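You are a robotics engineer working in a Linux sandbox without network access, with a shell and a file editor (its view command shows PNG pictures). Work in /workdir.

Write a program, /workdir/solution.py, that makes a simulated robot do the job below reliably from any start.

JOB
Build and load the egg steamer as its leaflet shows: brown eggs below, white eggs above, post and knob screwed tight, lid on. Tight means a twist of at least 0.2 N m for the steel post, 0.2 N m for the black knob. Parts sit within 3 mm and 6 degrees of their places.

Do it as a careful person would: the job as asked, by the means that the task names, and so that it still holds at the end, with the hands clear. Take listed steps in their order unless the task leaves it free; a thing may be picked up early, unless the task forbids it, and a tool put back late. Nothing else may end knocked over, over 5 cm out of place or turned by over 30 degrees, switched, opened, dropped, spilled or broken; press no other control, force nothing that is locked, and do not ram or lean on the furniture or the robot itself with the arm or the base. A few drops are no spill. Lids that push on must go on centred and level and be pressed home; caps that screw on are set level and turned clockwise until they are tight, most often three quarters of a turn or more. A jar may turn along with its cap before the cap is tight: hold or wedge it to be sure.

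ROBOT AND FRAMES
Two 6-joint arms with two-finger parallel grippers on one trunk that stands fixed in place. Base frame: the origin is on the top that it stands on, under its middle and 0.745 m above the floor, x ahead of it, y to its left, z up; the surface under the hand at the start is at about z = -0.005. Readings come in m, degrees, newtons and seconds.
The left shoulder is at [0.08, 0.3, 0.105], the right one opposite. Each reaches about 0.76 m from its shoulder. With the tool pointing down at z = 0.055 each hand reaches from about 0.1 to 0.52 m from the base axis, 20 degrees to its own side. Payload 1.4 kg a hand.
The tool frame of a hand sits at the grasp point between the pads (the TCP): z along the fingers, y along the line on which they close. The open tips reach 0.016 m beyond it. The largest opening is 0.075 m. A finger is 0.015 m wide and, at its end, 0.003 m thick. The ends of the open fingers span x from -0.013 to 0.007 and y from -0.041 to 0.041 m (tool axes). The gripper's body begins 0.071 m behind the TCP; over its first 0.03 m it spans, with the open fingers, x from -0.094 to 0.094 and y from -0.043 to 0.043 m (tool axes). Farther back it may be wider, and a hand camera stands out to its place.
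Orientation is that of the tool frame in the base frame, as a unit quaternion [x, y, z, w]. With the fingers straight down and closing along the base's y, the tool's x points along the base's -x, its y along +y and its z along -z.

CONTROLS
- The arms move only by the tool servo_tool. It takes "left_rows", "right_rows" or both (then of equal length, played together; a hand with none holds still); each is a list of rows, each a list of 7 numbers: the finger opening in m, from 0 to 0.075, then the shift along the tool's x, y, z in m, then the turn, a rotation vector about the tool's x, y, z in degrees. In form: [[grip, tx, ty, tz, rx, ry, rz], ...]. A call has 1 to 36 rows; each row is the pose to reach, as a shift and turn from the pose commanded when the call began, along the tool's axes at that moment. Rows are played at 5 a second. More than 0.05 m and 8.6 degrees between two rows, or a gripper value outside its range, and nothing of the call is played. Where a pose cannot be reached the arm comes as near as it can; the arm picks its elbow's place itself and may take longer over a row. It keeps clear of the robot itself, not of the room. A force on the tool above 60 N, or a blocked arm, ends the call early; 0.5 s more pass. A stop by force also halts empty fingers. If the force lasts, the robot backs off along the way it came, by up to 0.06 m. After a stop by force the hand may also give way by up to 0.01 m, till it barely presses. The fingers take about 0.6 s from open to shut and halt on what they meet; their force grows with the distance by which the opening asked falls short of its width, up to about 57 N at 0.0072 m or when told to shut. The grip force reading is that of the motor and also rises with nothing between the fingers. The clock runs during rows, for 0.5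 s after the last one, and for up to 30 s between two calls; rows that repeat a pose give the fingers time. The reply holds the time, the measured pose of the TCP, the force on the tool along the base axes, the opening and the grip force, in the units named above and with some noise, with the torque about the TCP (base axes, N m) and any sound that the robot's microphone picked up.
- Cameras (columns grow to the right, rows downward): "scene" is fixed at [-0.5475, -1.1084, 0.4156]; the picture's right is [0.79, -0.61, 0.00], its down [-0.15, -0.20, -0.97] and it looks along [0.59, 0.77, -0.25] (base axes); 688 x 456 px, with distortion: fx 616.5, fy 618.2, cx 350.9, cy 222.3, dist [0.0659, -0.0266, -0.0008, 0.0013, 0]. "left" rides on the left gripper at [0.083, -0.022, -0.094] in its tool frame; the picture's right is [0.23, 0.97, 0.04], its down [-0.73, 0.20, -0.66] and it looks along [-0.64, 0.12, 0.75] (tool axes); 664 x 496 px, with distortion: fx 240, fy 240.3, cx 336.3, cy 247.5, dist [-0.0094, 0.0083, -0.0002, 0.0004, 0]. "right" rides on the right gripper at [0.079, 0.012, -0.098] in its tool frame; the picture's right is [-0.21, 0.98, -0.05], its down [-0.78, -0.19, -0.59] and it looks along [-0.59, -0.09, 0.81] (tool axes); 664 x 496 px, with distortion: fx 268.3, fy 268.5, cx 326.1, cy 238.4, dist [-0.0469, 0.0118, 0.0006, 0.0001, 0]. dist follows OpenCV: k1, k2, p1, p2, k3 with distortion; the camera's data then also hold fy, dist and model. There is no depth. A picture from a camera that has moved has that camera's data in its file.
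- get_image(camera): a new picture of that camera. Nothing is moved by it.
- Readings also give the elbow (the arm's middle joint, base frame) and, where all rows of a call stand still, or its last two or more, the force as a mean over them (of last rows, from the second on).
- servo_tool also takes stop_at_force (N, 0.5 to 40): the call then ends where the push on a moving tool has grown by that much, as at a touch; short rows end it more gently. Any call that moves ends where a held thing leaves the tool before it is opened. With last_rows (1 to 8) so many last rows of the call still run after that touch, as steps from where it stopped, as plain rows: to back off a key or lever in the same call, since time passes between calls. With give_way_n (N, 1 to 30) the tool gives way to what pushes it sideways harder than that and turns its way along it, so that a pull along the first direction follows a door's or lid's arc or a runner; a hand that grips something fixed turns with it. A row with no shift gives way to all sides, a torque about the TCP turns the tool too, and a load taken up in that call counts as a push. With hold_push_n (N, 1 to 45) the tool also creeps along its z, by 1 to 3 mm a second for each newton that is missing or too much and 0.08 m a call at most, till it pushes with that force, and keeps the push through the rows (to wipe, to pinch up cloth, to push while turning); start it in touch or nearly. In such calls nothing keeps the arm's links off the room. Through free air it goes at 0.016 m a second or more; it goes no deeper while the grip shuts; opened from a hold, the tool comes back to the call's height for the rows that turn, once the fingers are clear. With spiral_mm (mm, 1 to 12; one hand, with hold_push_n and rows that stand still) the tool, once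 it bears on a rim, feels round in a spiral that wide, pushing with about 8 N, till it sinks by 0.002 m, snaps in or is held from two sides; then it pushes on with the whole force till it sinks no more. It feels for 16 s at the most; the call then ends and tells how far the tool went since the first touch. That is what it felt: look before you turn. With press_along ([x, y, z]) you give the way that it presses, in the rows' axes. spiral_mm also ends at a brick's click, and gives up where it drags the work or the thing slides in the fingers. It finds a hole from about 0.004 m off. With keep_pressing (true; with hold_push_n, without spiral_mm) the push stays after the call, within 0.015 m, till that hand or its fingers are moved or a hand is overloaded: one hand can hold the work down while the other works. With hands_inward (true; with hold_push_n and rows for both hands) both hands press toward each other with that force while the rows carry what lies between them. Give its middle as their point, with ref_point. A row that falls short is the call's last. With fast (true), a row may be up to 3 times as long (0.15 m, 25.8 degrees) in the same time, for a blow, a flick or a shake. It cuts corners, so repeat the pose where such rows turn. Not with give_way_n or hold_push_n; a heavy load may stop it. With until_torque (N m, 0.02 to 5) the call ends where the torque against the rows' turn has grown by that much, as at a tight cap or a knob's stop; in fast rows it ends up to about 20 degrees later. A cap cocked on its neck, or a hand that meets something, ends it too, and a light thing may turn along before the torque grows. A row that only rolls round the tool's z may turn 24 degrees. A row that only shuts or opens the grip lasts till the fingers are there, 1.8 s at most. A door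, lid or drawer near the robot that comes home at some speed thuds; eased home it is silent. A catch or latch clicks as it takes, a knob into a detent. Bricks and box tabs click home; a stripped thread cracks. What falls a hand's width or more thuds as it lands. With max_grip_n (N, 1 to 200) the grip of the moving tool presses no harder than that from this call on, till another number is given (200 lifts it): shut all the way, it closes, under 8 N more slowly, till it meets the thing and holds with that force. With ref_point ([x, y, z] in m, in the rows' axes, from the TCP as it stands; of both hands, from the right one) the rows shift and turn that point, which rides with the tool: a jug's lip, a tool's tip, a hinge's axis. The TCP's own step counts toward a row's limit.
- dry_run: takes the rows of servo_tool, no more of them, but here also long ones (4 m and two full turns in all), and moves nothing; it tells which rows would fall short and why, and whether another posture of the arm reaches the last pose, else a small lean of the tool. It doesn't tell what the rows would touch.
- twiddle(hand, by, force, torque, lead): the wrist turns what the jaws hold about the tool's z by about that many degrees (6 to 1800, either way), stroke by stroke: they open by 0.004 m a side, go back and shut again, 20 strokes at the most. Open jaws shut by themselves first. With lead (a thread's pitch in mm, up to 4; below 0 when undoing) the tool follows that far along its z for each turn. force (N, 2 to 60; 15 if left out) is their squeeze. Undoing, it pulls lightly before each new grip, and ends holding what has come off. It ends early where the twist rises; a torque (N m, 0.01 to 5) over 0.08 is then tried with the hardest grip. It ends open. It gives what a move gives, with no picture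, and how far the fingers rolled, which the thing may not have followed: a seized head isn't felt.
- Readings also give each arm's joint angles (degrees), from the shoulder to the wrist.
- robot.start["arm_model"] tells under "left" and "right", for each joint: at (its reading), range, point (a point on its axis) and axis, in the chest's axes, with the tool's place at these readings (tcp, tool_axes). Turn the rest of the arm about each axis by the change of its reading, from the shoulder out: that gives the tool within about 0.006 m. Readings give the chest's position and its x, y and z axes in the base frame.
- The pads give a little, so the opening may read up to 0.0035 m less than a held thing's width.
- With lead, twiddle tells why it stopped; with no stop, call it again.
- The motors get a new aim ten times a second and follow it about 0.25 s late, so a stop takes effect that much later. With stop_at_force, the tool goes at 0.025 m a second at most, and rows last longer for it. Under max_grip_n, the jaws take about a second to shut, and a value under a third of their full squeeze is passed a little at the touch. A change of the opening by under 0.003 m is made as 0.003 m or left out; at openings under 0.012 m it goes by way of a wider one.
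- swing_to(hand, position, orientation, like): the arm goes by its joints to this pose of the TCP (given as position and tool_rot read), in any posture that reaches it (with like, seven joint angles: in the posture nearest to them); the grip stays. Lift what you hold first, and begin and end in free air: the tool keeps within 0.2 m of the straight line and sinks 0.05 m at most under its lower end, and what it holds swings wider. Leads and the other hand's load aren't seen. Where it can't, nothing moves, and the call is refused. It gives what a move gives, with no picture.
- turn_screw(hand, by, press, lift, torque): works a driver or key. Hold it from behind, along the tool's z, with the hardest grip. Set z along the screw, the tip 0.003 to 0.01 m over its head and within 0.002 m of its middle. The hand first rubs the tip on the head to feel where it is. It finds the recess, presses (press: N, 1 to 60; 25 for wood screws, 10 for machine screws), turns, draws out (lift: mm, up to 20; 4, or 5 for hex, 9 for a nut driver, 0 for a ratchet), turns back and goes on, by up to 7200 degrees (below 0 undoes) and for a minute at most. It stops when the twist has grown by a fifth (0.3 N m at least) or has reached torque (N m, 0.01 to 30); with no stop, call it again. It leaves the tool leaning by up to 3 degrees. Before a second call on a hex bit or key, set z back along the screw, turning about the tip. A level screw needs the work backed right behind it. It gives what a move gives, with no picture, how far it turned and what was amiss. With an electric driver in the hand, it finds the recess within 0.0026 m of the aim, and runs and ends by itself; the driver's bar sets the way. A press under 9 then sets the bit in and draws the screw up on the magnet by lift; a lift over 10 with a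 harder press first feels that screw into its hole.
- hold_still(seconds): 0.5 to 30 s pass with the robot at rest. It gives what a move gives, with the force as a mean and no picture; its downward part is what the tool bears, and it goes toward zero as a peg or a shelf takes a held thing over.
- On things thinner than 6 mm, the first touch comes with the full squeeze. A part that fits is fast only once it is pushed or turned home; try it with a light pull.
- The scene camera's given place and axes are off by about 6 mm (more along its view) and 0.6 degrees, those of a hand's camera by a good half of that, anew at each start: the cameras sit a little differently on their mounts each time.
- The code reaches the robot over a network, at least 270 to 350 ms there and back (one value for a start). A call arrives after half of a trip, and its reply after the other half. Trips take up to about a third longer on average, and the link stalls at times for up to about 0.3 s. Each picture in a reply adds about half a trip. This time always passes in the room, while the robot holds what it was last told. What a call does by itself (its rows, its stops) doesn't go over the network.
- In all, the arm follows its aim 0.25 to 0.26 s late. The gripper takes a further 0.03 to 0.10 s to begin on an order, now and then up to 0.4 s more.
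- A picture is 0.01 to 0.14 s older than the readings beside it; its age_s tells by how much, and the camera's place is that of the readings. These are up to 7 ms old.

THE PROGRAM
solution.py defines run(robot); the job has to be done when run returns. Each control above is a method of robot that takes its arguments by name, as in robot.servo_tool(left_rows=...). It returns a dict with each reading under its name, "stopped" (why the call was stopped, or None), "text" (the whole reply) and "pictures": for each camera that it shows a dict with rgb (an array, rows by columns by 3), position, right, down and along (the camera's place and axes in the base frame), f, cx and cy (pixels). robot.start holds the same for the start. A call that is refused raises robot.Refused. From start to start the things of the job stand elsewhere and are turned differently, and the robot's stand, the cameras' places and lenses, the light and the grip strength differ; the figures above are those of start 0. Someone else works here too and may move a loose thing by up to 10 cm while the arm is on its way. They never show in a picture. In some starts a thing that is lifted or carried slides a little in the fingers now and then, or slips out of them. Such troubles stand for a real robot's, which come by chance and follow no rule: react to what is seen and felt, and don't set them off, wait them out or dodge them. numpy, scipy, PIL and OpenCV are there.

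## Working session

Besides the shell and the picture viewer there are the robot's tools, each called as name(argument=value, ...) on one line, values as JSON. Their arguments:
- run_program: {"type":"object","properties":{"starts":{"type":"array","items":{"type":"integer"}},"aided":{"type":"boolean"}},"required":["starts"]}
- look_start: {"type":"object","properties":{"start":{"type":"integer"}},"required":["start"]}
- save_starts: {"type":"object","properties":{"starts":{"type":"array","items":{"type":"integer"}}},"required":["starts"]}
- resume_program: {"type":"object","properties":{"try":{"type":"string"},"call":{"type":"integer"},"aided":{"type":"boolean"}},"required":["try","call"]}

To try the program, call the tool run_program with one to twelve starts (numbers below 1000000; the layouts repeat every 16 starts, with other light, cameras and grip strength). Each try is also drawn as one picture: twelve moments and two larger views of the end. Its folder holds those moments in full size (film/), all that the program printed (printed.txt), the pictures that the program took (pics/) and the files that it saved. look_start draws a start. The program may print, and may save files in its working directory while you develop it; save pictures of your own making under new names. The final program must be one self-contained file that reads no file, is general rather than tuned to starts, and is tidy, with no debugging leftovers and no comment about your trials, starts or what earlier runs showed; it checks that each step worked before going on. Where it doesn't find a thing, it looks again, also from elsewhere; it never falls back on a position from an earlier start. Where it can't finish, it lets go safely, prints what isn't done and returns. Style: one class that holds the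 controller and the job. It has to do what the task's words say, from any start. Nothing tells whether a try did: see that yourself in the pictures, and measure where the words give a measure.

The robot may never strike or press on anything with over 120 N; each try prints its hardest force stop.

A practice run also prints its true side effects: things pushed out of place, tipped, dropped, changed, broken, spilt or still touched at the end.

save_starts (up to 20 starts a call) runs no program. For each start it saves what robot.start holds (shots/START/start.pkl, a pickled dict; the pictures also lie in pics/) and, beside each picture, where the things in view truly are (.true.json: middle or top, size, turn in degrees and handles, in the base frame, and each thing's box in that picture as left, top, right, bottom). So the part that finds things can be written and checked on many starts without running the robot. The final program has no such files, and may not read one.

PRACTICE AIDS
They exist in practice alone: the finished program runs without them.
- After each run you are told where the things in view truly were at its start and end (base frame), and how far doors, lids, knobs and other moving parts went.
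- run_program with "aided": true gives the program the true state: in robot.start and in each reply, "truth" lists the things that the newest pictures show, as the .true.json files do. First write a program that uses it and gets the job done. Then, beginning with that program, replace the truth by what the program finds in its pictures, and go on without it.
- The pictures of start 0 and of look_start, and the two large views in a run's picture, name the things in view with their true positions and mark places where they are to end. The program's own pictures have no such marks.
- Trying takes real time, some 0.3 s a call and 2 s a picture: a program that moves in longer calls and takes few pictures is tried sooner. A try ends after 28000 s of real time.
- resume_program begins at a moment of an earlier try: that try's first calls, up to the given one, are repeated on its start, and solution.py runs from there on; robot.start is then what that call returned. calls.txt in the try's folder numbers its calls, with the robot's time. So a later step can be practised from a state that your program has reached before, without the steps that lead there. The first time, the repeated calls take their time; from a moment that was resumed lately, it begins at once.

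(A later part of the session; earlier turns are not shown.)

```bash
cd /workdir && wc -l src/* && cat src/g_plan.py
```

```text
   130 src/a_geo.py
   211 src/b_shapes.py
   246 src/c_vision.py
    40 src/c_work.py
   285 src/d_state.py
   185 src/e_find.py
   162 src/f_move.py
   297 src/g_plan.py
   364 src/h_handle.py
   234 src/i_job.py
     4 src/z_run.py
  2158 total

    # ------------------------------------------------------------ keeping clear

    def set_clutter(self, heights):
        """Notes how high unknown things may stand on the table, and works out the distance to them all round."""
        self.clutter, levels = heights, 3 + 6 * np.arange(52, dtype=np.float32)
        outside, inside = gaps = np.full((2, *heights[::2, ::2].shape, len(levels)), 999, np.float32)
        for height, (gap, filled) in itertools.product(levels, zip(gaps, (False, True))):
            layer = ((heights[::2, ::2] > height) == filled).astype(np.uint8)
            across = 6 * np.minimum(cv2.distanceTransform(layer, cv2.DIST_L2, cv2.DIST_MASK_PRECISE), 999)
            np.minimum(gap, np.hypot(across[..., None], levels - height), gap)
        self.clutter_gaps = outside - inside

    def clutter_gap(self, points):
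        cells = (points - np.r_[TABLE_GRID[0, 0], self.table + 3]) / 6
        return ndimage.map_coordinates(self.clutter_gaps, np.moveaxis(cells, -1, 0), order=1, mode='nearest')

    def held(self, hand):
        return next((thing for thing in self.things if thing.bearer == hand), None)

    def body(self, hand, q, opening, load=None):
        """Centres and radii of balls that fill a hand, its load and its forearm, for each posture."""
        balls = gripper_balls(opening, self.mount[hand][:3, 3])
        if load:
            hull = carry(inverse(self.tool(hand)) @ self.where(load), HULLS[load.kind] * self.scale)
            balls = np.vstack([balls, np.c_[hull, np.ones(len(hull))]])
        _, elbow, first, second = np.moveaxis(arm_points(hand, q), 1, 0)
        motor = second - 45 * (about(Z, q[:, 0]) @ about(Y, q[:, 1:4].sum(1)))[:, :3, 0]
        arm = np.stack([motor] + [first + share * (elbow - first) for share in (0, 0.25, 0.5, 0.75, 1)], 1)
        return (np.concatenate([carry(self.tool(hand, q), balls[:, :3]), arm], 1),
                np.r_[balls[:, 3], 38, 38, 36, 36, 40, 50])

    def gap_to(self, things, points):
        gaps = np.full(points.shape[:-1], 99.)
        for thing in things:
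            near = (np.abs(points - self.middle(thing)) < EXTENT[thing.kind] * self.scale + 55).all(-1)
            local = carry(inverse(self.where(thing)), points[near]) / self.scale
            gaps[near] = np.minimum(gaps[near], part_gap(thing.kind, local, filled=True) * self.scale)
        return gaps

    def robot_gap(self, hand, q, points, other_q):
        """Distance to the mast, the arms' feet and pedestals, the upper arm, the other arm and the side of the work area."""
        other_tool = tool_at(OTHER[hand], other_q)
        chain = np.vstack([arm_points(OTHER[hand], other_q), carry(other_tool, np.array([[-25, 0, -40], [45, 0, -95]]))])
        rods = [(0 * Z, 20 * Z, 66), (0 * Z, 95 * Z, 40), (0 * Z, 500 * Z - 120 * X, 43), (620 * Z, 620 * Z - 150 * X, 90)]
        rods += [(top - 90 * Z, top, 54) for top in SHOULDER.values()]
        gaps = np.min([rod_gap(points, *rod) for rod in rods + list(zip(chain, chain[1:], (75, 90, 85, 85, 70)))], 0)
        shoulder, elbow = np.moveaxis(arm_points(hand, q)[:, None, :2], 2, 0)
        for end, radius in ((elbow, 42), (shoulder + Z, 56)):
            gaps[:, :-6] = np.minimum(gaps[:, :-6], rod_gap(points[:, :-6], shoulder, end, radius))
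        x, y, z = np.moveaxis(points, -1, 0)
        feet = box_gap(np.abs(x - 62) - 38, np.abs(np.abs(y) - 300) - 111, z - 66) - 3
        fence = 130 + max([410] + [SIDE[hand] * self.middle(thing)[1] for thing in self.things])
        return np.minimum(np.minimum(gaps, feet) - self.caution, fence - SIDE[hand] * y)

    def hindrance(self, hand, tool, opening):
        """The cost of how closely the robot's own guard hems in a tool pose; near its body a dry run tells."""
        descent = over(tool, np.array([110, 85, 60, 30, 0]))
        wobbles = [T @ twist(way * size) for T in descent[:2:-1]
                   for size in np.diag([4, 4, 0, 3 * DEG, 3 * DEG, 3 * DEG])[[0, 1, 4, 5]] for way in (1, -1)]
        q = np.clip(self.joints(hand, np.concatenate([descent, wobbles])), JOINT_LOW, JOINT_HIGH)
        points, radii = self.body(hand, q[2:5], opening)
        if (self.robot_gap(hand, q[2:5], points, posture(OTHER[hand], *PARKED)) - radii).min() > 10:
            return 0
        for known, cost in self.asked[hand]:
            if np.abs(known - q[4]).max() < DEG / 2:
                return cost
        if abs(self.jaws[hand] - opening) > 1:
            self.set_jaws(hand, opening)
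        rows = self.rows(hand, [*np.linspace(self.aim[hand], q[0], 16), *q[1:]])
        try:
            text = self.robot.dry_run(**{hand + '_rows': rows})['text']
        except self.robot.Refused:
            return 8
        short = np.isin(np.arange(17, 37), [int(row) for row in re.findall(r'\d+', text.split('(')[0])])
        note('ASKED', hand, tool[:3, 3], tool[:3, 2], bearing(tool[:3, 0]) / DEG, (self.robot_gap(hand, q[2:5], points, posture(OTHER[hand], *PARKED)) - radii).min(), ''.join('.x'[int(s)] for s in short), text[:250])
        self.asked[hand].append((q[4], np.inf if short[2:4].any() else 1.5 * short.sum()))
        return self.asked[hand][-1][1]

    def room(self, hand, q, floor):
        """How much room an open hand, its load and its arm have in each posture, also over a level floor."""
        points, radii = self.body(hand, q, 75, self.held(hand))
        others = [thing for thing in self.things if thing.bearer != hand]
        return (np.min([self.gap_to(others, points), self.clutter_gap(points), points[..., 2] - self.table - floor,
                        self.robot_gap(hand, q, points, posture(OTHER[hand], *PARKED))], 0) - radii).min(1)

    def standoff(self, hand, tool, distance):
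        """A posture up to this far back and up from a tool pose."""
        backs = pose(np.outer(np.linspace(distance, 0, 6), unit(Z - tool[:3, 2])))
        q = np.clip(self.joints(hand, backs @ tool), JOINT_LOW, JOINT_HIGH)
        return q[np.argmax(np.minimum(self.room(hand, q, 0), 20) - np.arange(6))]

    def find_path(self, hand, goal):
        """A smooth path of the joints that keeps its distance from everything, or as much of it as its ends allow."""
        start, load = self.q[hand], self.held(hand)
        others = [thing for thing in self.things if thing is not load]

        def path(bows, count=44):
            s = np.linspace(0, 1, count)[:, None]
            return start + (goal - start) * s * s * (3 - 2 * s) + np.sin(np.pi * s * [1, 2, 3]) @ bows

        def rate(bows):
            q = path(bows)
            points, radii = self.body(hand, q, max(self.opening[hand], self.jaws[hand]), load)
            hard = np.min([self.gap_to(others, points), points[..., 2] - self.table,
                           self.robot_gap(hand, q, points, self.q[OTHER[hand]])], 0)
            gaps = np.array([hard, self.clutter_gap(points), points[..., 2] - self.table - HEADROOM]) - radii
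            ends = [gaps[:, [end]] - 2 + np.multiply.outer([0.25, 0.25, 0.5], np.linalg.norm(points - points[end], axis=2))
                    for end in (0, -1)]
            wanted = np.minimum(np.min(ends, 0), 26)
            crowding = (np.maximum(wanted - gaps, 0).max(2) ** 2).sum(1) @ [1, 0.3, 0.1]
            safe = (gaps[0] > np.minimum(gaps[0, [0, -1]].min(0) - 2.5, 0.35 * wanted[0])).all()
            beyond = np.maximum(min(2, *leeway(q[[0, -1]])) - leeway(q), 0)
            length = np.linalg.norm(np.diff(points[:, [0, -5]], axis=0), axis=2).sum() + 60 * np.abs(np.diff(q, axis=0)).sum()
            return length + crowding + 30 * beyond.sum(), safe and beyond.max() < 1, crowding < 50

        lifts = [np.outer([1, skew, 0.25], [0, -lift, -lift * share, 0, 0, 0]) * DEG
                 for lift in (4, 9, 16, 28) for share in (0, 1) for skew in (-0.4, 0, 0.4)] + [np.zeros((3, 6))]
        (cost, safe, roomy), bows = min(((rate(bows), bows) for bows in lifts), key=lambda trial: trial[0][0])
        for attempt in range(500):
            if safe and (roomy or attempt > 120):
                break
            nudge = np.outer(self.random.normal(size=3), self.random.normal(size=6) * [1, 1, 1, 2, 2, 2])
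            trial = bows + nudge * (self.random.random(6) < 0.5) * self.random.choice([0.7, 2, 6]) * DEG
            rating = rate(trial)
            if rating[0] < cost:
                (cost, safe, roomy), bows = rating, trial
        note('path', attempt, cost, safe, roomy)
        if not safe:
            raise RuntimeError(f'the {hand} arm has no free way')
        q = path(bows, 200)
        moves = np.hypot(np.linalg.norm(np.diff(tool_at(hand, q)[:, :3, 3], axis=0), axis=1) / 24,
                         np.linalg.norm(np.diff(q, axis=0), axis=1) / (9 * DEG))
        marks = np.r_[0, np.cumsum(moves)]
        eased = marks[-1] * (1 - np.cos(np.linspace(0, np.pi, 4 + int(marks[-1]))[1:])) / 2
        return np.array([np.interp(eased, marks, joint) for joint in q.T]).T

    # ------------------------------------------------------------ choosing grasps

    def rate_poses(self, hand, tools, thing, T, opening, lift, slack=0):
        """How awkward tool poses are at a thing that is at pose T, with the way straight up; infinite if impossible.

        The robot's own body is taken to be smaller by the slack."""
        q = self.joints(hand, raised(tools[:, None], np.array([0, 0.4, 1]) * lift))
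        room, costs = leeway(q).min(1), np.full(len(tools), np.inf)
        able = room > 1
        if not able.any():
            return costs
        q = q[able].reshape(-1, 6)
        points, radii = self.body(hand, q, opening)
        back = np.abs(carry(inverse(self.tool(hand, q[0])), points[0])[:, 2] - 12)
        others = [other for other in self.things if other is not thing and other.bearer not in list(SIDE)]
        floor = np.minimum(points[..., 2] - self.table, self.gap_to([o for o in others if o.kind == 'rack'], points))
        own = part_gap(thing.kind, carry(inverse(T), points[::3]).reshape(-1, 3) / self.scale) * self.scale
        floor[::3] = np.minimum(floor[::3], own.reshape(-1, len(radii)) + 3 * (thing.bearer == hand))
        guard = self.robot_gap(hand, q, points, posture(OTHER[hand], *PARKED))
        around = np.minimum(self.gap_to([o for o in others if o.kind != 'rack'], points), guard + slack)
        shares = np.array([(floor - radii) / np.clip(0.2 * back - 1, 0.5, 14), (around - radii) / np.minimum(7 + 0.1 * back, 18),
                           (self.clutter_gap(points) - radii) / np.minimum(7 + 0.1 * back, 18)])
        crowding = np.clip(1 - shares.reshape(3, able.sum(), -1).min(2), 0, None)
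        costs[able] = np.where(crowding[:2].max(0) < 0.85, 10 * (crowding[:2] ** 2).sum(0) + 10 * np.log1p(crowding[2] ** 2)
                               + 4 * np.exp(-room[able] / 5), np.inf)
        costs[able] += 0.01 * slack * np.maximum(10 - (guard - radii).reshape(able.sum(), -1).min(1), 0)
        for barred in self.barred[hand]:
            costs[able] += 12 * np.exp(-((q[::3] - barred) ** 2).sum(1) / (25 * DEG) ** 2)
        return costs

    def jaw_gap(self, thing, loosely=False):
        """The opening with which to close in on a thing, or just to let it loose."""
        return min(75, thing.hold.width * self.scale + thing.hold.spare - 7 * (loosely and thing.kind == 'egg'))

    def grasps(self, hand, thing, T, slack):
        """The best grasp, as cost and tool pose, for each lean of the tool. Close to the robot it offers more."""
        grip, lying, hemmed = thing.hold, tilt(T) > 20 * DEG, slack and T[0, 3] < 200
        squared = T @ about(Z, bearing(T[2])) if grip is HOLDS[thing.kind] else pose(T[:3, 3])
        leaning = pose(grip.points[:, None] * self.scale) @ about(Y, -LEANS) @ FINGERS_DOWN
        yaws, found = np.r_[YAWS, YAWS + YAWS[1] / 2] if hemmed else YAWS, []
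        for off_centre in (0, 3.5) if hemmed and thing.kind == 'egg' else (0,):
            tools = squared @ about(Z, yaws) @ leaning.reshape(-1, 1, 4, 4) @ pose((-off_centre, 0, -grip.depth))
            askew = np.abs(tools[..., 2, 1])
            tried = (tools[..., 2, 2] < -0.4) & (askew < (0.45 if thing.kind == 'egg' else 0.1))
            costs = np.full(tried.shape, np.inf)
            costs[tried] = self.rate_poses(hand, tools[tried], thing, T, self.jaw_gap(thing), self.hover(thing, T), slack)
            costs += 6 * askew * lying + 2 * (1 + tools[..., 2, 2]) + off_centre / 2
            found += [(row[i], poses[i]) for row, poses in zip(costs, tools) for i in np.argsort(row)[:8 if hemmed else 1]]
        return [grasp for grasp in found if np.isfinite(grasp[0])]

    def hover(self, thing, T):
        return thing.hold.hover * self.scale * (0.6 if thing.kind == 'post' and tilt(T) > 1 else 1)

    def placing(self, hand, thing, grasp, seat):
        """The best way, as cost and the thing's pose, to bring it to a seat with this grasp (tool in thing's frame)."""
        T = self.frame(seat.bearer) @ seat.pose
        turns = seat.turns
        if tilt(T) > 0.3 and thing.hold is HOLDS[thing.kind]:
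            turns = bearing(T[2]) - bearing(grasp[:3, 1]) + np.array([-90, 90]) * DEG
        poses, lift = T @ about(Z, turns), max(seat.lift, self.hover(thing, T))
        costs = self.rate_poses(hand, poses @ grasp, thing, T, self.jaw_gap(thing, loosely=True), lift)
        return costs.min(), poses[costs.argmin()]

    def plan(self, thing, seat, stop=None):
        """The best way to take a thing to a seat in one go, from where it is or from a stop."""
        T, slack = (self.frame(stop.bearer) @ stop.pose, 0) if stop else (self.where(thing), 20)
        best = SimpleNamespace(cost=np.inf, thing=thing, seat=seat)
        laid_aside = thing.kind == 'egg' and seat.bearer == 'table' and tilt(seat.pose) > 1
        thing.hold = HOLDS['egg any way round' if laid_aside else thing.kind]
        options = [(cost, hand, tool) for hand in SIDE for cost, tool in self.grasps(hand, thing, T, slack)]
        for cost, hand, tool in sorted(options, key=lambda option: option[0]):
            grasp = inverse(T) @ tool
            if cost < best.cost and (tilt(seat.pose) > 0.3 or tilt(grasp @ FINGERS_DOWN) < MOST_LEAN):
                cost += self.placing(hand, thing, grasp, seat)[0]
                if cost < best.cost and slack:
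                    cost += self.hindrance(hand, tool, self.jaw_gap(thing))
                if cost < best.cost:
                    best = SimpleNamespace(cost=cost, thing=thing, seat=seat, hand=hand, grasp=grasp, hold=thing.hold)
        return best

    def seat(self, kind, bearer, T, turns=YAWS, final=True):
        """A place for a part: its pose at scale 1 on the table or another part, and how it may be turned there."""
        return SimpleNamespace(bearer=bearer, pose=pose(T[:3, 3] * self.scale, T[:3, :3]), turns=turns, final=final,
                               lift=(25 if bearer == 'table' else HOLDS[kind].entry) * self.scale)

    def free_seats(self, thing, count):
        """Random bare places on the table where a thing can stand or lie, with their costs, the roomy ones first."""
        spots = np.c_[self.random.uniform([120, -480], [480, 480], (1500, 2)), np.full(1500, self.table + 8)]
        others = [other for other in self.things if other is not thing]
        room = np.min([self.clutter_gap(spots), *(level(spots - shoulder) - 120 for shoulder in SHOULDER.values()),
                       *(level(spots - self.middle(other)) - EXTENT[other.kind] * self.scale for other in others)], 0)
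        lack = np.maximum(EXTENT[thing.kind] * self.scale + 15 - room, 0)
        for i in itertools.islice(itertools.cycle(np.argsort(lack)[:(lack < 13).sum()]), count):
            lying = thing.kind in ('post', 'egg') and tilt(self.where(thing)) > 1 and self.random.random() < 0.7
            T = about(Z, self.random.choice(YAWS)) @ self.random.choice(rest_poses(thing.kind, lying))
            yield lack[i] / 3, self.seat(thing.kind, 'table', pose(spots[i] * [1, 1, 0] / self.scale) @ T, final=False)

    def stops(self, thing, seat):
        """Places, with their costs, where a thing may wait for a new grasp. An egg does best aslant in its own hole."""
        if thing.kind == 'egg' and seat.bearer != 'table':
            for slant, heading in itertools.product((35, 50, 65, 85), YAWS):
                T = pose(seat.pose[:3, 3] / self.scale) @ about(Z, heading) @ about(Y, slant * DEG)
                if T[:2, 2] @ unit(T[:2, 3]) > -0.6:
                    yield 1 + slant / 40, self.seat('egg', seat.bearer, T, final=False)
        for cost, stop in self.free_seats(thing, 400):
            yield cost + (16 if thing.kind == 'egg' else 4), stop

    @staticmethod
    def better(plan, leg, onward):
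        """A plan, or a first leg if that costs less together with what follows it."""
        leg.cost += onward
        return leg if leg.cost < plan.cost else plan

    def plan_relay(self, plan):
        """The first leg of a way to a plan's seat with a stop between, if that beats the plan."""
        best = plan
        for tried, (onward, stop) in enumerate(self.stops(plan.thing, plan.seat)):
            if best.cost < max(onward, 3.5 + 0.04 * tried):
                break
            onward += self.plan(plan.thing, plan.seat, stop).cost
            if onward < best.cost:
                best = self.better(best, self.plan(plan.thing, stop), onward)
        return best

    def plan_detour(self, plan):
        """The first leg of the best way round an awkward plan: by a stop, or by moving a loose part out of the way."""
        best, T = self.plan_relay(plan), self.where(plan.thing)
        loose = [other for other in self.things if other.bearer == 'table' and other not in (plan.thing, self.base)]
        for other in sorted(loose, key=lambda other: apart(self.where(other), T) - EXTENT[other.kind])[:3]:
            if best.cost < 16:
                break
            self.things.remove(other)
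            onward = 12 + self.plan_relay(self.plan(plan.thing, plan.seat)).cost
            self.things.append(other)
            for cost, stop in self.free_seats(other, 30):
                if onward + cost < best.cost and apart(stop.pose, T) > 250:
                    best = self.better(best, self.plan(other, stop), onward + cost)
        return best

    def choose(self, things, seats):
        """Shares the seats out among the things and gives the plan to begin with."""
        if things[0].bearer != 'table':
            things, seats = things[:1], [min(seats, key=lambda seat: apart(seat.pose, things[0].pose))]
        plans = [[self.plan(thing, seat) for seat in seats] for thing in things]
        pairs = zip(*linear_sum_assignment([[min(plan.cost, 40) for plan in row] for row in plans]))
        plan = min((plans[i][j] for i, j in pairs), key=lambda plan: plan.cost)
        return plan if plan.cost < 5 else self.plan_detour(plan)

    def plan_stroke(self, thing, height):
        """The hand, first grasp and span of the best clockwise stroke on a screw that is gripped at this height."""
        T, strokes = self.where(thing), [(np.inf, None, None, 0)]
        for hand, lean in itertools.product(SIDE, (0, 8, -8, 16, -16, 28, -28, 42)):
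            grasps = pose(Z * height) @ about(Z, -YAWS) @ about(Y, -lean * DEG) @ FINGERS_DOWN @ pose(-10 * Z)
            costs = self.rate_poses(hand, T @ grasps, thing, T, self.jaw_gap(thing), 22) + abs(lean) / 12
            wrist = self.joints(hand, T @ grasps)[:, 5]
            for first, count in itertools.product(range(len(YAWS)), range(5, 16, 2)):
                run = (first + np.arange(count)) % len(YAWS)
                if np.abs(np.diff(wrist[run])).max() < 1:
                    strokes.append((costs[run].max() + 30 / count, hand, grasps[first], YAWS[count - 1]))
        return min(strokes, key=lambda stroke: stroke[0])[1:]
```

```bash
cd /workdir && cat src/c_work.py && cat src/d_state.py && cat build.sh && cat dev/off.py
```

```text
# ---------------------------------------------------------------- how the arms move and the parts are held

DRAG = np.array([0.25, 0.5, 0.4, 0.3, 0.3, 0.3]) * DEG
RUN_UP = np.array([1.1, -1.8, -1.5, 0, 0, 1.3]) * DEG
STIFFNESS = np.array([80, 80, 80, 10, 10, 10]) * 1000
YAWS = np.arange(0, 360, 12) * DEG
LEANS = np.array([-125, -110, -90, -70, -60, -50, -42, -34, -25, -16, -8,
                  0, 8, 16, 24, 32, 40, 46, 52, 58, 64, 75, 90, 110]) * DEG
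PARKED = (-60, 150, 240, 0, 26)
SURVEY = [(0, 300, 220, 0, 22, 0), (40, 260, 220, 0, 22, 0), (50, 220, 160, 20, 2, 75), (55, 200, 160, 90, 0, 75),
          (-25, 230, 160, 85, 0, 75), (0, 220, 135, 0, -6, 0), (40, 230, 160, -85, 0, 75), (-25, 220, 170, -85, 10, 75),
          (-25, 250, 200, -25, 20, 0)]
SEARCH_SPOTS = [(x, y, 0) for x in (560, 120, 340) for y in (-440, -150, 150, 440)] + [(-40, -430, 0), (-40, 430, 0)]
MOST_LEAN = 72 * DEG
HEADROOM = 65
HEAVY = 1
TIGHT = 0.2
ATTEMPTS = 7


def hold(points, depth, width, spare, force, weight, hover, entry, leeway=2.2):
    """Points of a part that may go between the pads and how far beyond the TCP, the jaws' figures, the part's
    rough weight in newtons, and how high the hand hovers over a grasp and the part over its seat."""
    return SimpleNamespace(points=np.array(points, float), depth=depth, width=width, spare=spare, force=force,
                           weight=weight, hover=hover, entry=entry, leeway=leeway)


HOLDS = {
    'rack': hold([(0, 0, 11.5)], 8.5, 20, 23, 30, 0.35, 25, 36),
    'post': hold([(0, 0, 38)], 10, 17, 22, 45, 0.65, 45, 22),
    'knob': hold([(0, 0, 11)], 8.5, 22.6, 22, 30, 0.1, 30, 22),
    'collar': hold([(0, 65.2, 62), (0, -65.2, 62)], 8.5, 2.8, 24, 45, 2.1, 32, 108),
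    'lid': hold([(0, 0, 70.5)], 8.5, 26.2, 22, 45, 2.1, 30, 65),
    'egg': hold([(0, 0, -2)], 5, 41.6, 17, 18, 0.5, 48, 24),
    'egg any way round': hold([(0, 0, 0)], 7, 48, 24, 18, 0.5, 48, 24, 9),
}
SEAT_HEIGHTS = {'lower rack': 32.9, 'post': 47.5, 'collar': 31.8, 'upper rack': 100, 'knob': 115, 'lid': 68.6, 'egg': 19.8}
STUD, SKIRT = 9.5, 7


# ---------------------------------------------------------------- the controller and the job

def spread(shift, degrees):
    """Covariance of a pose from its standard deviations."""
    return np.diag(np.r_[np.ones(3) * shift, np.ones(3) * degrees * DEG] ** 2)


def flex(hand, q):
    """How far the joints give under the hand's weight without their motors noticing."""
    levers = carry(tool_at(hand, q), np.array([-30, 0, -90]))[..., None, :] - arm_points(hand, q)
    out, aside, _ = np.moveaxis(levers @ about(Z, q[..., 0])[..., :3, :3], (-1, -2), (0, 1))
    return np.stack([0 * out[0], 1.05 * out[0], -0.3 * out[1], 2.45 * out[2],
                     -3 * aside[3] * np.cos(q[..., 1:4].sum(-1)), 0 * out[0]], -1) * DEG / 500


def jacobian(hand, q):
    """Shift and turn of the tool, in the base's axes, for each joint."""
    T = tool_at(hand, q)
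    return np.kron(np.eye(2), T[:3, :3]) @ np.array([untwist(inverse(T) @ tool_at(hand, q + step)) * 1e6
                                                     for step in np.eye(6) * 1e-6]).T


def over(grasp, height):
    """A tool pose raised by this much. At the foot of an arm, whose shoulder overhangs it, it is also drawn back."""
    near = min(level(grasp[:3, 3] - top) for top in SHOULDER.values()) < 115
    return pose(np.multiply.outer(height, Z - 0.7 * near * grasp[:3, 2] * [1, 1, 0])) @ grasp


def cut_short(reply):
    """Why a call ended before its last row, if it did."""
    return reply['stopped'] or next((reply[key] for key in reply if 'out of reach' in key), None)


def arm_doubt(hand):
    """Covariance of the stand's pose and the joints' zeros, which together leave the tool about right at home."""
    mix = np.eye(12)
    mix[:3, 6:] = -jacobian(hand, HOME)[:3]
    return mix @ np.diag(np.r_[2, 2, 2, np.array([0.4, 0.4, 0.2, 0.6, 0.3, 0.3, 2.8, 2.2, 2.6]) * DEG] ** 2) @ mix.T


HOME = np.array([0, 25, 75, 80, 0, 0]) * DEG
SWAY = np.array([0.14, 0.09, 0.07, 0.12, 0.1, 0.1]) * DEG
KEPT_VIEWS = 20
REACHES = (12, 8, 8, 5, 5, 3, 3, 2, 1.5, 1.5)


class EggSteamerJob:
    """Keeps one Kalman estimate of the arms' errors and the parts' poses, and works from it."""

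    def __init__(self, robot):
        self.robot = robot
        self.reading, self.q, self.opening = {}, {}, {}
        self.take_reading(robot.start)
        self.value, self.covariance = {}, np.zeros((0, 0))
        self.add_unknown('table', [-5.], [[5. ** 2]])
        self.add_unknown('scale', [1.04], [[0.06 ** 2]])
        self.mount, self.sways, self.serial = {}, {}, itertools.count()
        self.casts = dict.fromkeys(SIDE, np.ones(3))
        self.first_views = {hand: make_view(hand, robot.start['pictures'][hand]) for hand in SIDE}
        for hand in SIDE:
            self.mount[hand] = inverse(tool_at(hand, self.q[hand])) @ self.first_views[hand].given
            self.add_unknown((hand, 'mount'), np.zeros(6), spread((2.2, 2.2, 5), 0.35))
            self.add_unknown((hand, 'arm'), np.r_[-1, 0, -2.8, 0, -0.9 * DEG, np.zeros(7)], arm_doubt(hand))
            self.sways[hand] = [(next(self.serial), self.q[hand])]
            self.add_unknown(self.sways[hand][0][0], np.zeros(6), np.diag(SWAY ** 2))
        self.things, self.base, self.errand, self.latest, self.search_spots = [], None, None, None, SEARCH_SPOTS
        self.start_motion()

    def take_reading(self, reply):
        self.reading = reply
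        for hand, side in SIDE.items():
            a = reply[hand + '_joint angles']
            axes = tool_at(hand, np.array([-side * a[0], a[1], a[3], a[4], side * (90 - a[5]), -side * a[6]]) * DEG)[:3, :3]
            self.q[hand] = joints_for(hand, pose(np.multiply(reply[hand + '_position'], 1000), axes))
            self.opening[hand] = 1000 * reply[hand + '_gripper_width']

    # ------------------------------------------------------------ the estimate

    @property
    def scale(self):
        return self.value['scale'][0]

    @property
    def table(self):
        return self.value['table'][0]

    def slots(self, *names):
        ends = dict(zip(self.value, np.cumsum([len(v) for v in self.value.values()])))
        return np.concatenate([np.arange(ends[name] - len(self.value[name]), ends[name]) for name in names])

    def drop_unknown(self, name):
        if name in self.value:
            gone = self.slots(name)
            self.covariance = np.delete(np.delete(self.covariance, gone, 0), gone, 1)
            del self.value[name]

    def add_unknown(self, name, value, covariance):
        self.drop_unknown(name)
        self.value[name] = np.array(value, float)
        self.covariance = np.pad(self.covariance, (0, len(value)))
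        self.loosen(name, covariance)

    def loosen(self, name, covariance):
        self.covariance[np.ix_(self.slots(name), self.slots(name))] += covariance

    def snapshot(self):
        return {name: value.copy() for name, value in self.value.items()}, self.covariance.copy()

    def kept_sway(self, hand, q):
        """The share of the joints' latest play and flex that still holds in another posture."""
        way = np.linalg.norm(q - self.sways[hand][-1][1], axis=-1, keepdims=True)
        return np.exp(-way / (25 * DEG))

    def renew_sway(self, hand):
        old, new, kept = self.sways[hand][-1][0], next(self.serial), self.kept_sway(hand, self.q[hand])
        if kept > 0.99:
            return
        self.add_unknown(new, kept * self.value[old], np.zeros((6, 6)))
        self.covariance[self.slots(new)] = kept * self.covariance[self.slots(old)]
        self.covariance[:, self.slots(new)] = kept * self.covariance[:, self.slots(old)]
        self.loosen(new, (1 - kept ** 2) * np.diag(SWAY ** 2))
        self.loosen((hand, 'arm'), (1 - kept) * np.diag(np.r_[[0.1] * 3, [0.015 * DEG] * 9] ** 2))
        self.sways[hand].append((new, self.q[hand]))
        if len(self.sways[hand]) > KEPT_VIEWS:
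            self.drop_unknown(self.sways[hand].pop(0)[0])

    def tool(self, hand, q=None, sway=None):
        """Where the tool truly is at these joint readings."""
        q = self.q[hand] if q is None else q
        if sway is None:
            sway = self.kept_sway(hand, q) * self.value[self.sways[hand][-1][0]]
        return self.stand(hand) @ tool_at(hand, q + self.value[hand, 'arm'][6:] + sway + flex(hand, q))

    def stand(self, hand):
        return pose(SHOULDER[hand]) @ twist(self.value[hand, 'arm']) @ pose(-SHOULDER[hand])

    def joints(self, hand, T):
        """The joint readings at which the tool truly is at this pose."""
        q = joints_for(hand, inverse(self.stand(hand)) @ T) - self.value[hand, 'arm'][6:]
        q -= flex(hand, q)
        return q - self.kept_sway(hand, q) * self.value[self.sways[hand][-1][0]]

    def camera(self, view):
        return self.tool(view.camera, view.q, self.value[view.sway]) @ self.lens_mount(view.camera)

    def lens_mount(self, hand):
        return self.mount[hand] @ twist(self.value[hand, 'mount'])

    def frame(self, bearer):
        if bearer == 'table':
            return pose(Z * self.table)
        return self.tool(bearer) if isinstance(bearer, str) else self.where(bearer)

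    def where(self, thing):
        change = self.value[thing.key]
        return self.frame(thing.bearer) @ pose(thing.pose[:3, 3] + change[:3], turn(change[3:]) @ thing.pose[:3, :3])

    def put(self, thing, bearer, T, covariance, pivot=None):
        """Notes that a thing is at pose T and goes with the table, a hand or another thing."""
        thing.bearer, thing.pose = bearer, inverse(self.frame(bearer)) @ T
        lever = np.eye(6)
        if pivot is not None:
            lever[:3, 3:] = np.cross(np.eye(3), thing.pose[:3, 3] - pivot).T
        self.add_unknown(thing.key, np.zeros(6), lever @ covariance @ lever.T)

    def unknowns_of(self, bearer):
        if bearer == 'table':
            return ['table']
        if isinstance(bearer, str):
            return [(bearer, 'arm'), self.sways[bearer][-1][0]]
        return [bearer.key] + self.unknowns_of(bearer.bearer)

    def linearise(self, model, names):
        """A model's pose and scale, and their slopes by the whole estimate."""
        M, scale = model()
        back, slopes = inverse(M), np.zeros((7, len(self.covariance)))
        for name in set(names):
            for i, slot in enumerate(self.slots(name)):
                self.value[name][i] += 1e-5
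                moved, grown = model()
                self.value[name][i] -= 1e-5
                D = back @ moved
                slopes[:, slot] = np.array([*D[:3, 3], D[2, 1], D[0, 2], D[1, 0], grown - scale]) * 1e5
        return M, scale, slopes

    def learn(self, model, names, fit, floor):
        """Iterated Kalman step with an outline fit; the floor is what the fit itself may be off by."""
        values, vectors = np.linalg.eigh(fit.information)
        root = (vectors * np.sqrt(np.maximum(values, 1e-9))).T
        wanted, noise = np.linalg.solve(root.T, fit.pull), np.eye(7) + root @ floor @ root.T
        start = np.concatenate(list(self.value.values()))
        change, cuts = np.zeros(len(start)), np.cumsum([len(v) for v in self.value.values()])[:-1]
        for _ in range(3):
            M, scale, slopes = self.linearise(model, names)
            H = root @ slopes
            miss = wanted - root @ np.r_[untwist(inverse(fit.pose) @ M), scale - fit.scale] + H @ change
            gain = np.linalg.solve(H @ self.covariance @ H.T + noise, H @ self.covariance).T
            step, change = gain @ miss - change, gain @ miss
            self.value = dict(zip(self.value, np.split(start + change, cuts)))
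            if np.abs(slopes @ step)[3:6].max() < 0.5 * DEG:
                break
        self.covariance -= gain @ (H @ self.covariance)
        self.covariance = (self.covariance + self.covariance.T) / 2

    # ------------------------------------------------------------ seeing

    def view(self, hand):
        view = make_view(hand, self.robot.get_image(camera=hand)['pictures'][hand])
        for arm in SIDE:
            self.renew_sway(arm)
        view.q, view.sway, view.opening = self.q[hand], self.sways[hand][-1][0], self.opening[hand]
        view.free, view.cast = gripper_mask(view, self.lens_mount(hand), view.opening), self.casts[hand]
        return view

    def sight_fingers(self, views):
        """Finds how a camera sits on its hand from the fingers in pictures that share one opening."""
        hand, lines = views[0].camera, finger_outline(views[0].camera, views[0].opening)
        view = make_view(hand, dict(views[0].picture, rgb=np.mean([v.picture['rgb'] for v in views], 0)))

        def model():
            return inverse(self.lens_mount(hand)), 1.0

        floor = np.diag(np.r_[[0.15] * 3, [0.1 * DEG] * 3, 1e-4] ** 2)
        M, scale, slopes = self.linearise(model, [(hand, 'mount')])
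        fit = fit_outline(view, M, scale, lambda N, _: lines[in_picture(view, project(view, carry(N, lines[:, :3])))],
                          slopes @ self.covariance @ slopes.T + floor, (24, 16, 12, 8, 5, 3, 2, 1.5))
        if fit and fit.support > 0.5:
            self.learn(model, [(hand, 'mount')], fit, floor)

    def visible_lines(self, view, thing):
        """A function that gives the thing's unhidden outline for a pose in the camera's frame."""
        camera, here = self.camera(view), self.where(thing)
        sight = unit(here[:3, 3] - camera[:3, 3])
        screens = [(pose(-shoulder) @ camera, [(0, 40, -105, 45)]) for shoulder in SHOULDER.values()
                   if rod_gap(shoulder, camera[:3, 3], here[:3, 3], 190) < 0]
        for other in self.things:
            there = self.where(other)
            if other is not thing and np.linalg.norm(np.cross(there[:3, 3] - camera[:3, 3], sight)) < 190:
                screens.append((inverse(there) @ camera, SHAPES[other.kind]['solids']))

        def visible(M, scale):
            lines = outline(thing.kind, inverse(M)[:3, 3] / scale)
            points = carry(M, lines[:, :3] * scale)
            shown = in_picture(view, project(view, points)) & (points[:, 2] > 20)
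            for into, solids in screens:
                shown &= ~hidden(carry(into, points) / scale, into[:3, 3] / scale, solids, -1)
            visible.share = shown.mean()
            return lines[shown]

        return visible

    def measure(self, view, thing, start=None, widely=False):
        """Fits a thing's outline in a picture, near where it is thought to be."""
        def model():
            return inverse(self.camera(view)) @ self.where(thing), self.scale

        names = ['scale', (view.camera, 'arm'), (view.camera, 'mount'), view.sway] + self.unknowns_of(thing)
        visible = self.visible_lines(view, thing)
        lines = visible(*model())
        if len(lines) < 12:
            return None
        M, scale, slopes = self.linearise(model, names)
        blur = np.linalg.norm(M[:3, 3]) / view.focus[0]
        size = np.linalg.norm(np.ptp(lines[:, :3], axis=0)) / 2
        floor = np.diag(np.r_[[0.3 * blur] * 3, [0.4 * blur / size] * 3, 0.4 * blur / size] ** 2)
        prior = slopes @ self.covariance @ slopes.T + floor
        rows = edge_gaps(view, M, scale, lines, 1)[2]
        doubt = 2.5 * np.sqrt(((rows @ prior) * rows).sum(1).max())
        starts = [(start, doubt + 3 if start is None else 6)]
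        if thing.kind == 'post' and doubt * blur > 2:
            across = unit(np.cross(inverse(M)[:3, 3], Z))
            starts += [(M @ pose(across * shift), 4) for shift in (-6, -3, 0, 3, 6)]
        if widely:
            variances, ways = np.linalg.eigh(prior[:3, :3])
            starts += [(M @ pose(ways[:, 1:] @ (np.sqrt(variances[1:]) * spot)), 10)
                       for radius in (0.8, 1.8) for spot in ring(radius, 0, 8)[:, :2]]
        fits = [fit_outline(view, M, scale, visible, prior, [r for r in REACHES if r < widest], start)
                for start, widest in starts]
        fit = max(filter(None, fits), key=lambda fit: fit.support - 0.01 * fit.strain, default=None)
        if fit:
            fit.share, fit.blur = visible.share, blur
            fit.accept = lambda: self.learn(model, names, fit, floor)
        return fit
#!/bin/bash
# build.sh [experiment file]: dev build; without argument the final file
cd /workdir
if [ -n "$1" ]; then cat src/[a-x]_*.py dev/devtail.py "$1" > solution.py; else cat src/[a-z]_*.py | grep -v '^ *note(' > solution.py; fi
python3 -m py_compile solution.py && wc -l solution.py
"offline harness"
import pickle,glob,sys,time,os
for f in sorted(glob.glob('/workdir/src/[a-c]_*.py')): exec(open(f).read())
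exec(''.join(open(f).read() for f in sorted(glob.glob('/workdir/src/[d-x]_*.py'))))
if not hasattr(EggSteamerJob,'start_motion'): EggSteamerJob.start_motion=lambda s:None
np.set_printoptions(precision=2,suppress=True,linewidth=200)
def show(ims,cols=2,fn='/workdir/dev/m.png',sc=1):
    h=max(i.shape[0] for i in ims);w=max(i.shape[1] for i in ims);W=np.zeros((h*((len(ims)+cols-1)//cols),w*cols,3),np.uint8)
    for i,im in enumerate(ims): W[i//cols*h:i//cols*h+im.shape[0],i%cols*w:i%cols*w+im.shape[1]]=im
    cv2.imwrite(fn,cv2.resize(W[...,::-1],None,fx=sc,fy=sc,interpolation=cv2.INTER_AREA))
KIND={'steamer base':'base','egg rack':'rack','glass collar':'collar','glass lid':'lid','brown egg':'egg','white egg':'egg','black knob':'knob','steel post':'post'}
RUNS=sorted([f.split('/')[-2] for f in glob.glob('/workdir/runs/00[789]_*/log.pkl')],key=lambda r:int(r.split('start')[1]))
def replay(run):
    st,log=pickle.load(open(f'/workdir/runs/{run}/log.pkl','rb'))
    rb=SimpleNamespace(start=st);job=EggSteamerJob(rb);V=[];truth={}
    def gen():
        for n,k,r,cmd in log:
            if 'left_position' in r: job.take_reading(r)
            for c in r['pictures']:
                rb.get_image=lambda camera:r
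                v=job.view(c);v.truth=r.get('truth') or [];yield v
    return job,gen()
def alltruth(V):
    T=[]
    for v in V[::-1]:
        for o in v.truth:
            if o['name'] in KIND and not any(p['name']==o['name'] and np.hypot(*np.subtract(p['centre'],o['centre'])[:2])<.02 for p in T): T.append(o)
    return T
def overlay(job,v,k=1,things=None,gamma=.8):
    im=cv2.resize((255*(np.asarray(v.picture['rgb'])/255)**gamma).astype(np.uint8),None,fx=k,fy=k,interpolation=cv2.INTER_CUBIC)
    cs=cv2.findContours(cv2.resize(v.free.astype(np.uint8),None,fx=k,fy=k),cv2.RETR_LIST,cv2.CHAIN_APPROX_NONE)[0];cv2.drawContours(im,cs,-1,(0,90,255),1)
    for t in job.things if things is None else things:
        M=inverse(job.camera(v))@job.where(t);L=job.visible_lines(v,t)(M,job.scale)
        for p in project(v,carry(M,L[:,:3]*job.scale)): cv2.circle(im,tuple((((p+.5)*k-.5)*16).astype(int)),14,(0,255,0),-1,cv2.LINE_AA,4)
    return im if v.camera=='scene' else np.ascontiguousarray(im[::-1,::-1])
VERB=[1]
def note(*a):
    if VERB[0]: print(*['%.2f'%x if isinstance(x,(float,np.floating)) else x for x in a])
def prep(run):
    job,V=replay(run);V=list(V);T=alltruth(V);job.S=[v for v in V if v.camera=='scene'];V=[v for v in V if v.camera!='scene']
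    for h in SIDE:
        for w in(75,0): job.sight_fingers([v for v in V if v.camera==h and abs(v.opening-w)<1])
    for v in V: v.free=gripper_mask(v,job.lens_mount(v.camera),v.opening)
    return job,V,T
def cached(s):
    job=EggSteamerJob.__new__(EggSteamerJob);job.__dict__=pickle.load(open(f'/workdir/dev/cache/{s}.pkl','rb'));job.set_clutter(job.clutter)
    for h in SIDE: job.q[h]=posture(h,*PARKED);job.aim[h]=job.q[h]
    return job
import json
from PIL import Image
def at(run,call):
    "job state just before the picture of this call is used, and the view"
    d,c,sway,truth=pickle.load(open(f'/workdir/runs/{run}/st/%03d.pkl'%call,'rb'))
    j=EggSteamerJob.__new__(EggSteamerJob);j.__dict__=d
    F=sorted(glob.glob(f'/workdir/runs/{run}/pics/*.png'),key=lambda f:int(f.split('/')[-1].split('_')[0]));C=calls(run)
    f=F[C.index(call)-len(C)];assert c in f
    P=json.load(open(f[:-3]+'json'));P['rgb']=np.array(Image.open(f).convert('RGB'));v=make_view(c,P)
    v.q,v.sway,v.opening=j.q[c],sway,j.opening[c];v.free=gripper_mask(v,j.lens_mount(c),v.opening);v.truth=truth;v.call=call
    return j,v
def calls(run): return sorted(int(f.split('/')[-1][:-4]) for f in glob.glob(f'/workdir/runs/{run}/st/*.pkl'))
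def why(job,hand,tool,thing,opening=40,lift=22):
    q=job.joints(hand,raised(tool,np.array([0,1.])*lift));p,r=job.body(hand,q,opening);o=[t for t in job.things if t is not thing]
    j=np.minimum(q-JOINT_LOW,JOINT_HIGH-q).min(0).argmin();g=job.robot_gap(hand,q,p,posture(OTHER[hand],*PARKED))-r
    return 'lee %.0f(j%d) things %.0f robot %.0f(b%d) clut %.0f table %.0f'%(leeway(q).min(),j+1,(job.gap_to(o,p)-r).min(),g.min(),g.min(0).argmin()-len(r),(job.clutter_gap(p)-r).min(),(p[...,2]-job.table-r).min()),leeway(q).min()
def tour_views(run,j):
    n=lambda f:int(f.split('/')[-1].split('_')[0]);V=[]
    for f in [f for f in sorted(glob.glob(f'/workdir/runs/{run}/pics/*.png'),key=n) if n(f)>0 and 'scene' not in f][:18]:
        c='left' if 'left' in f else 'right';P=json.load(open(f[:-3]+'json'));P['rgb']=np.array(Image.open(f).convert('RGB'));v=make_view(c,P)
        v.q=joints_for(c,v.given@inverse(j.mount[c]));v.opening=SURVEY[len(V)%9][-1];v.free=gripper_mask(v,j.lens_mount(c),v.opening);V.append(v)
    return V
def jobfile(f):
    j=EggSteamerJob.__new__(EggSteamerJob);j.__dict__=pickle.load(open(f,'rb'));return j
```

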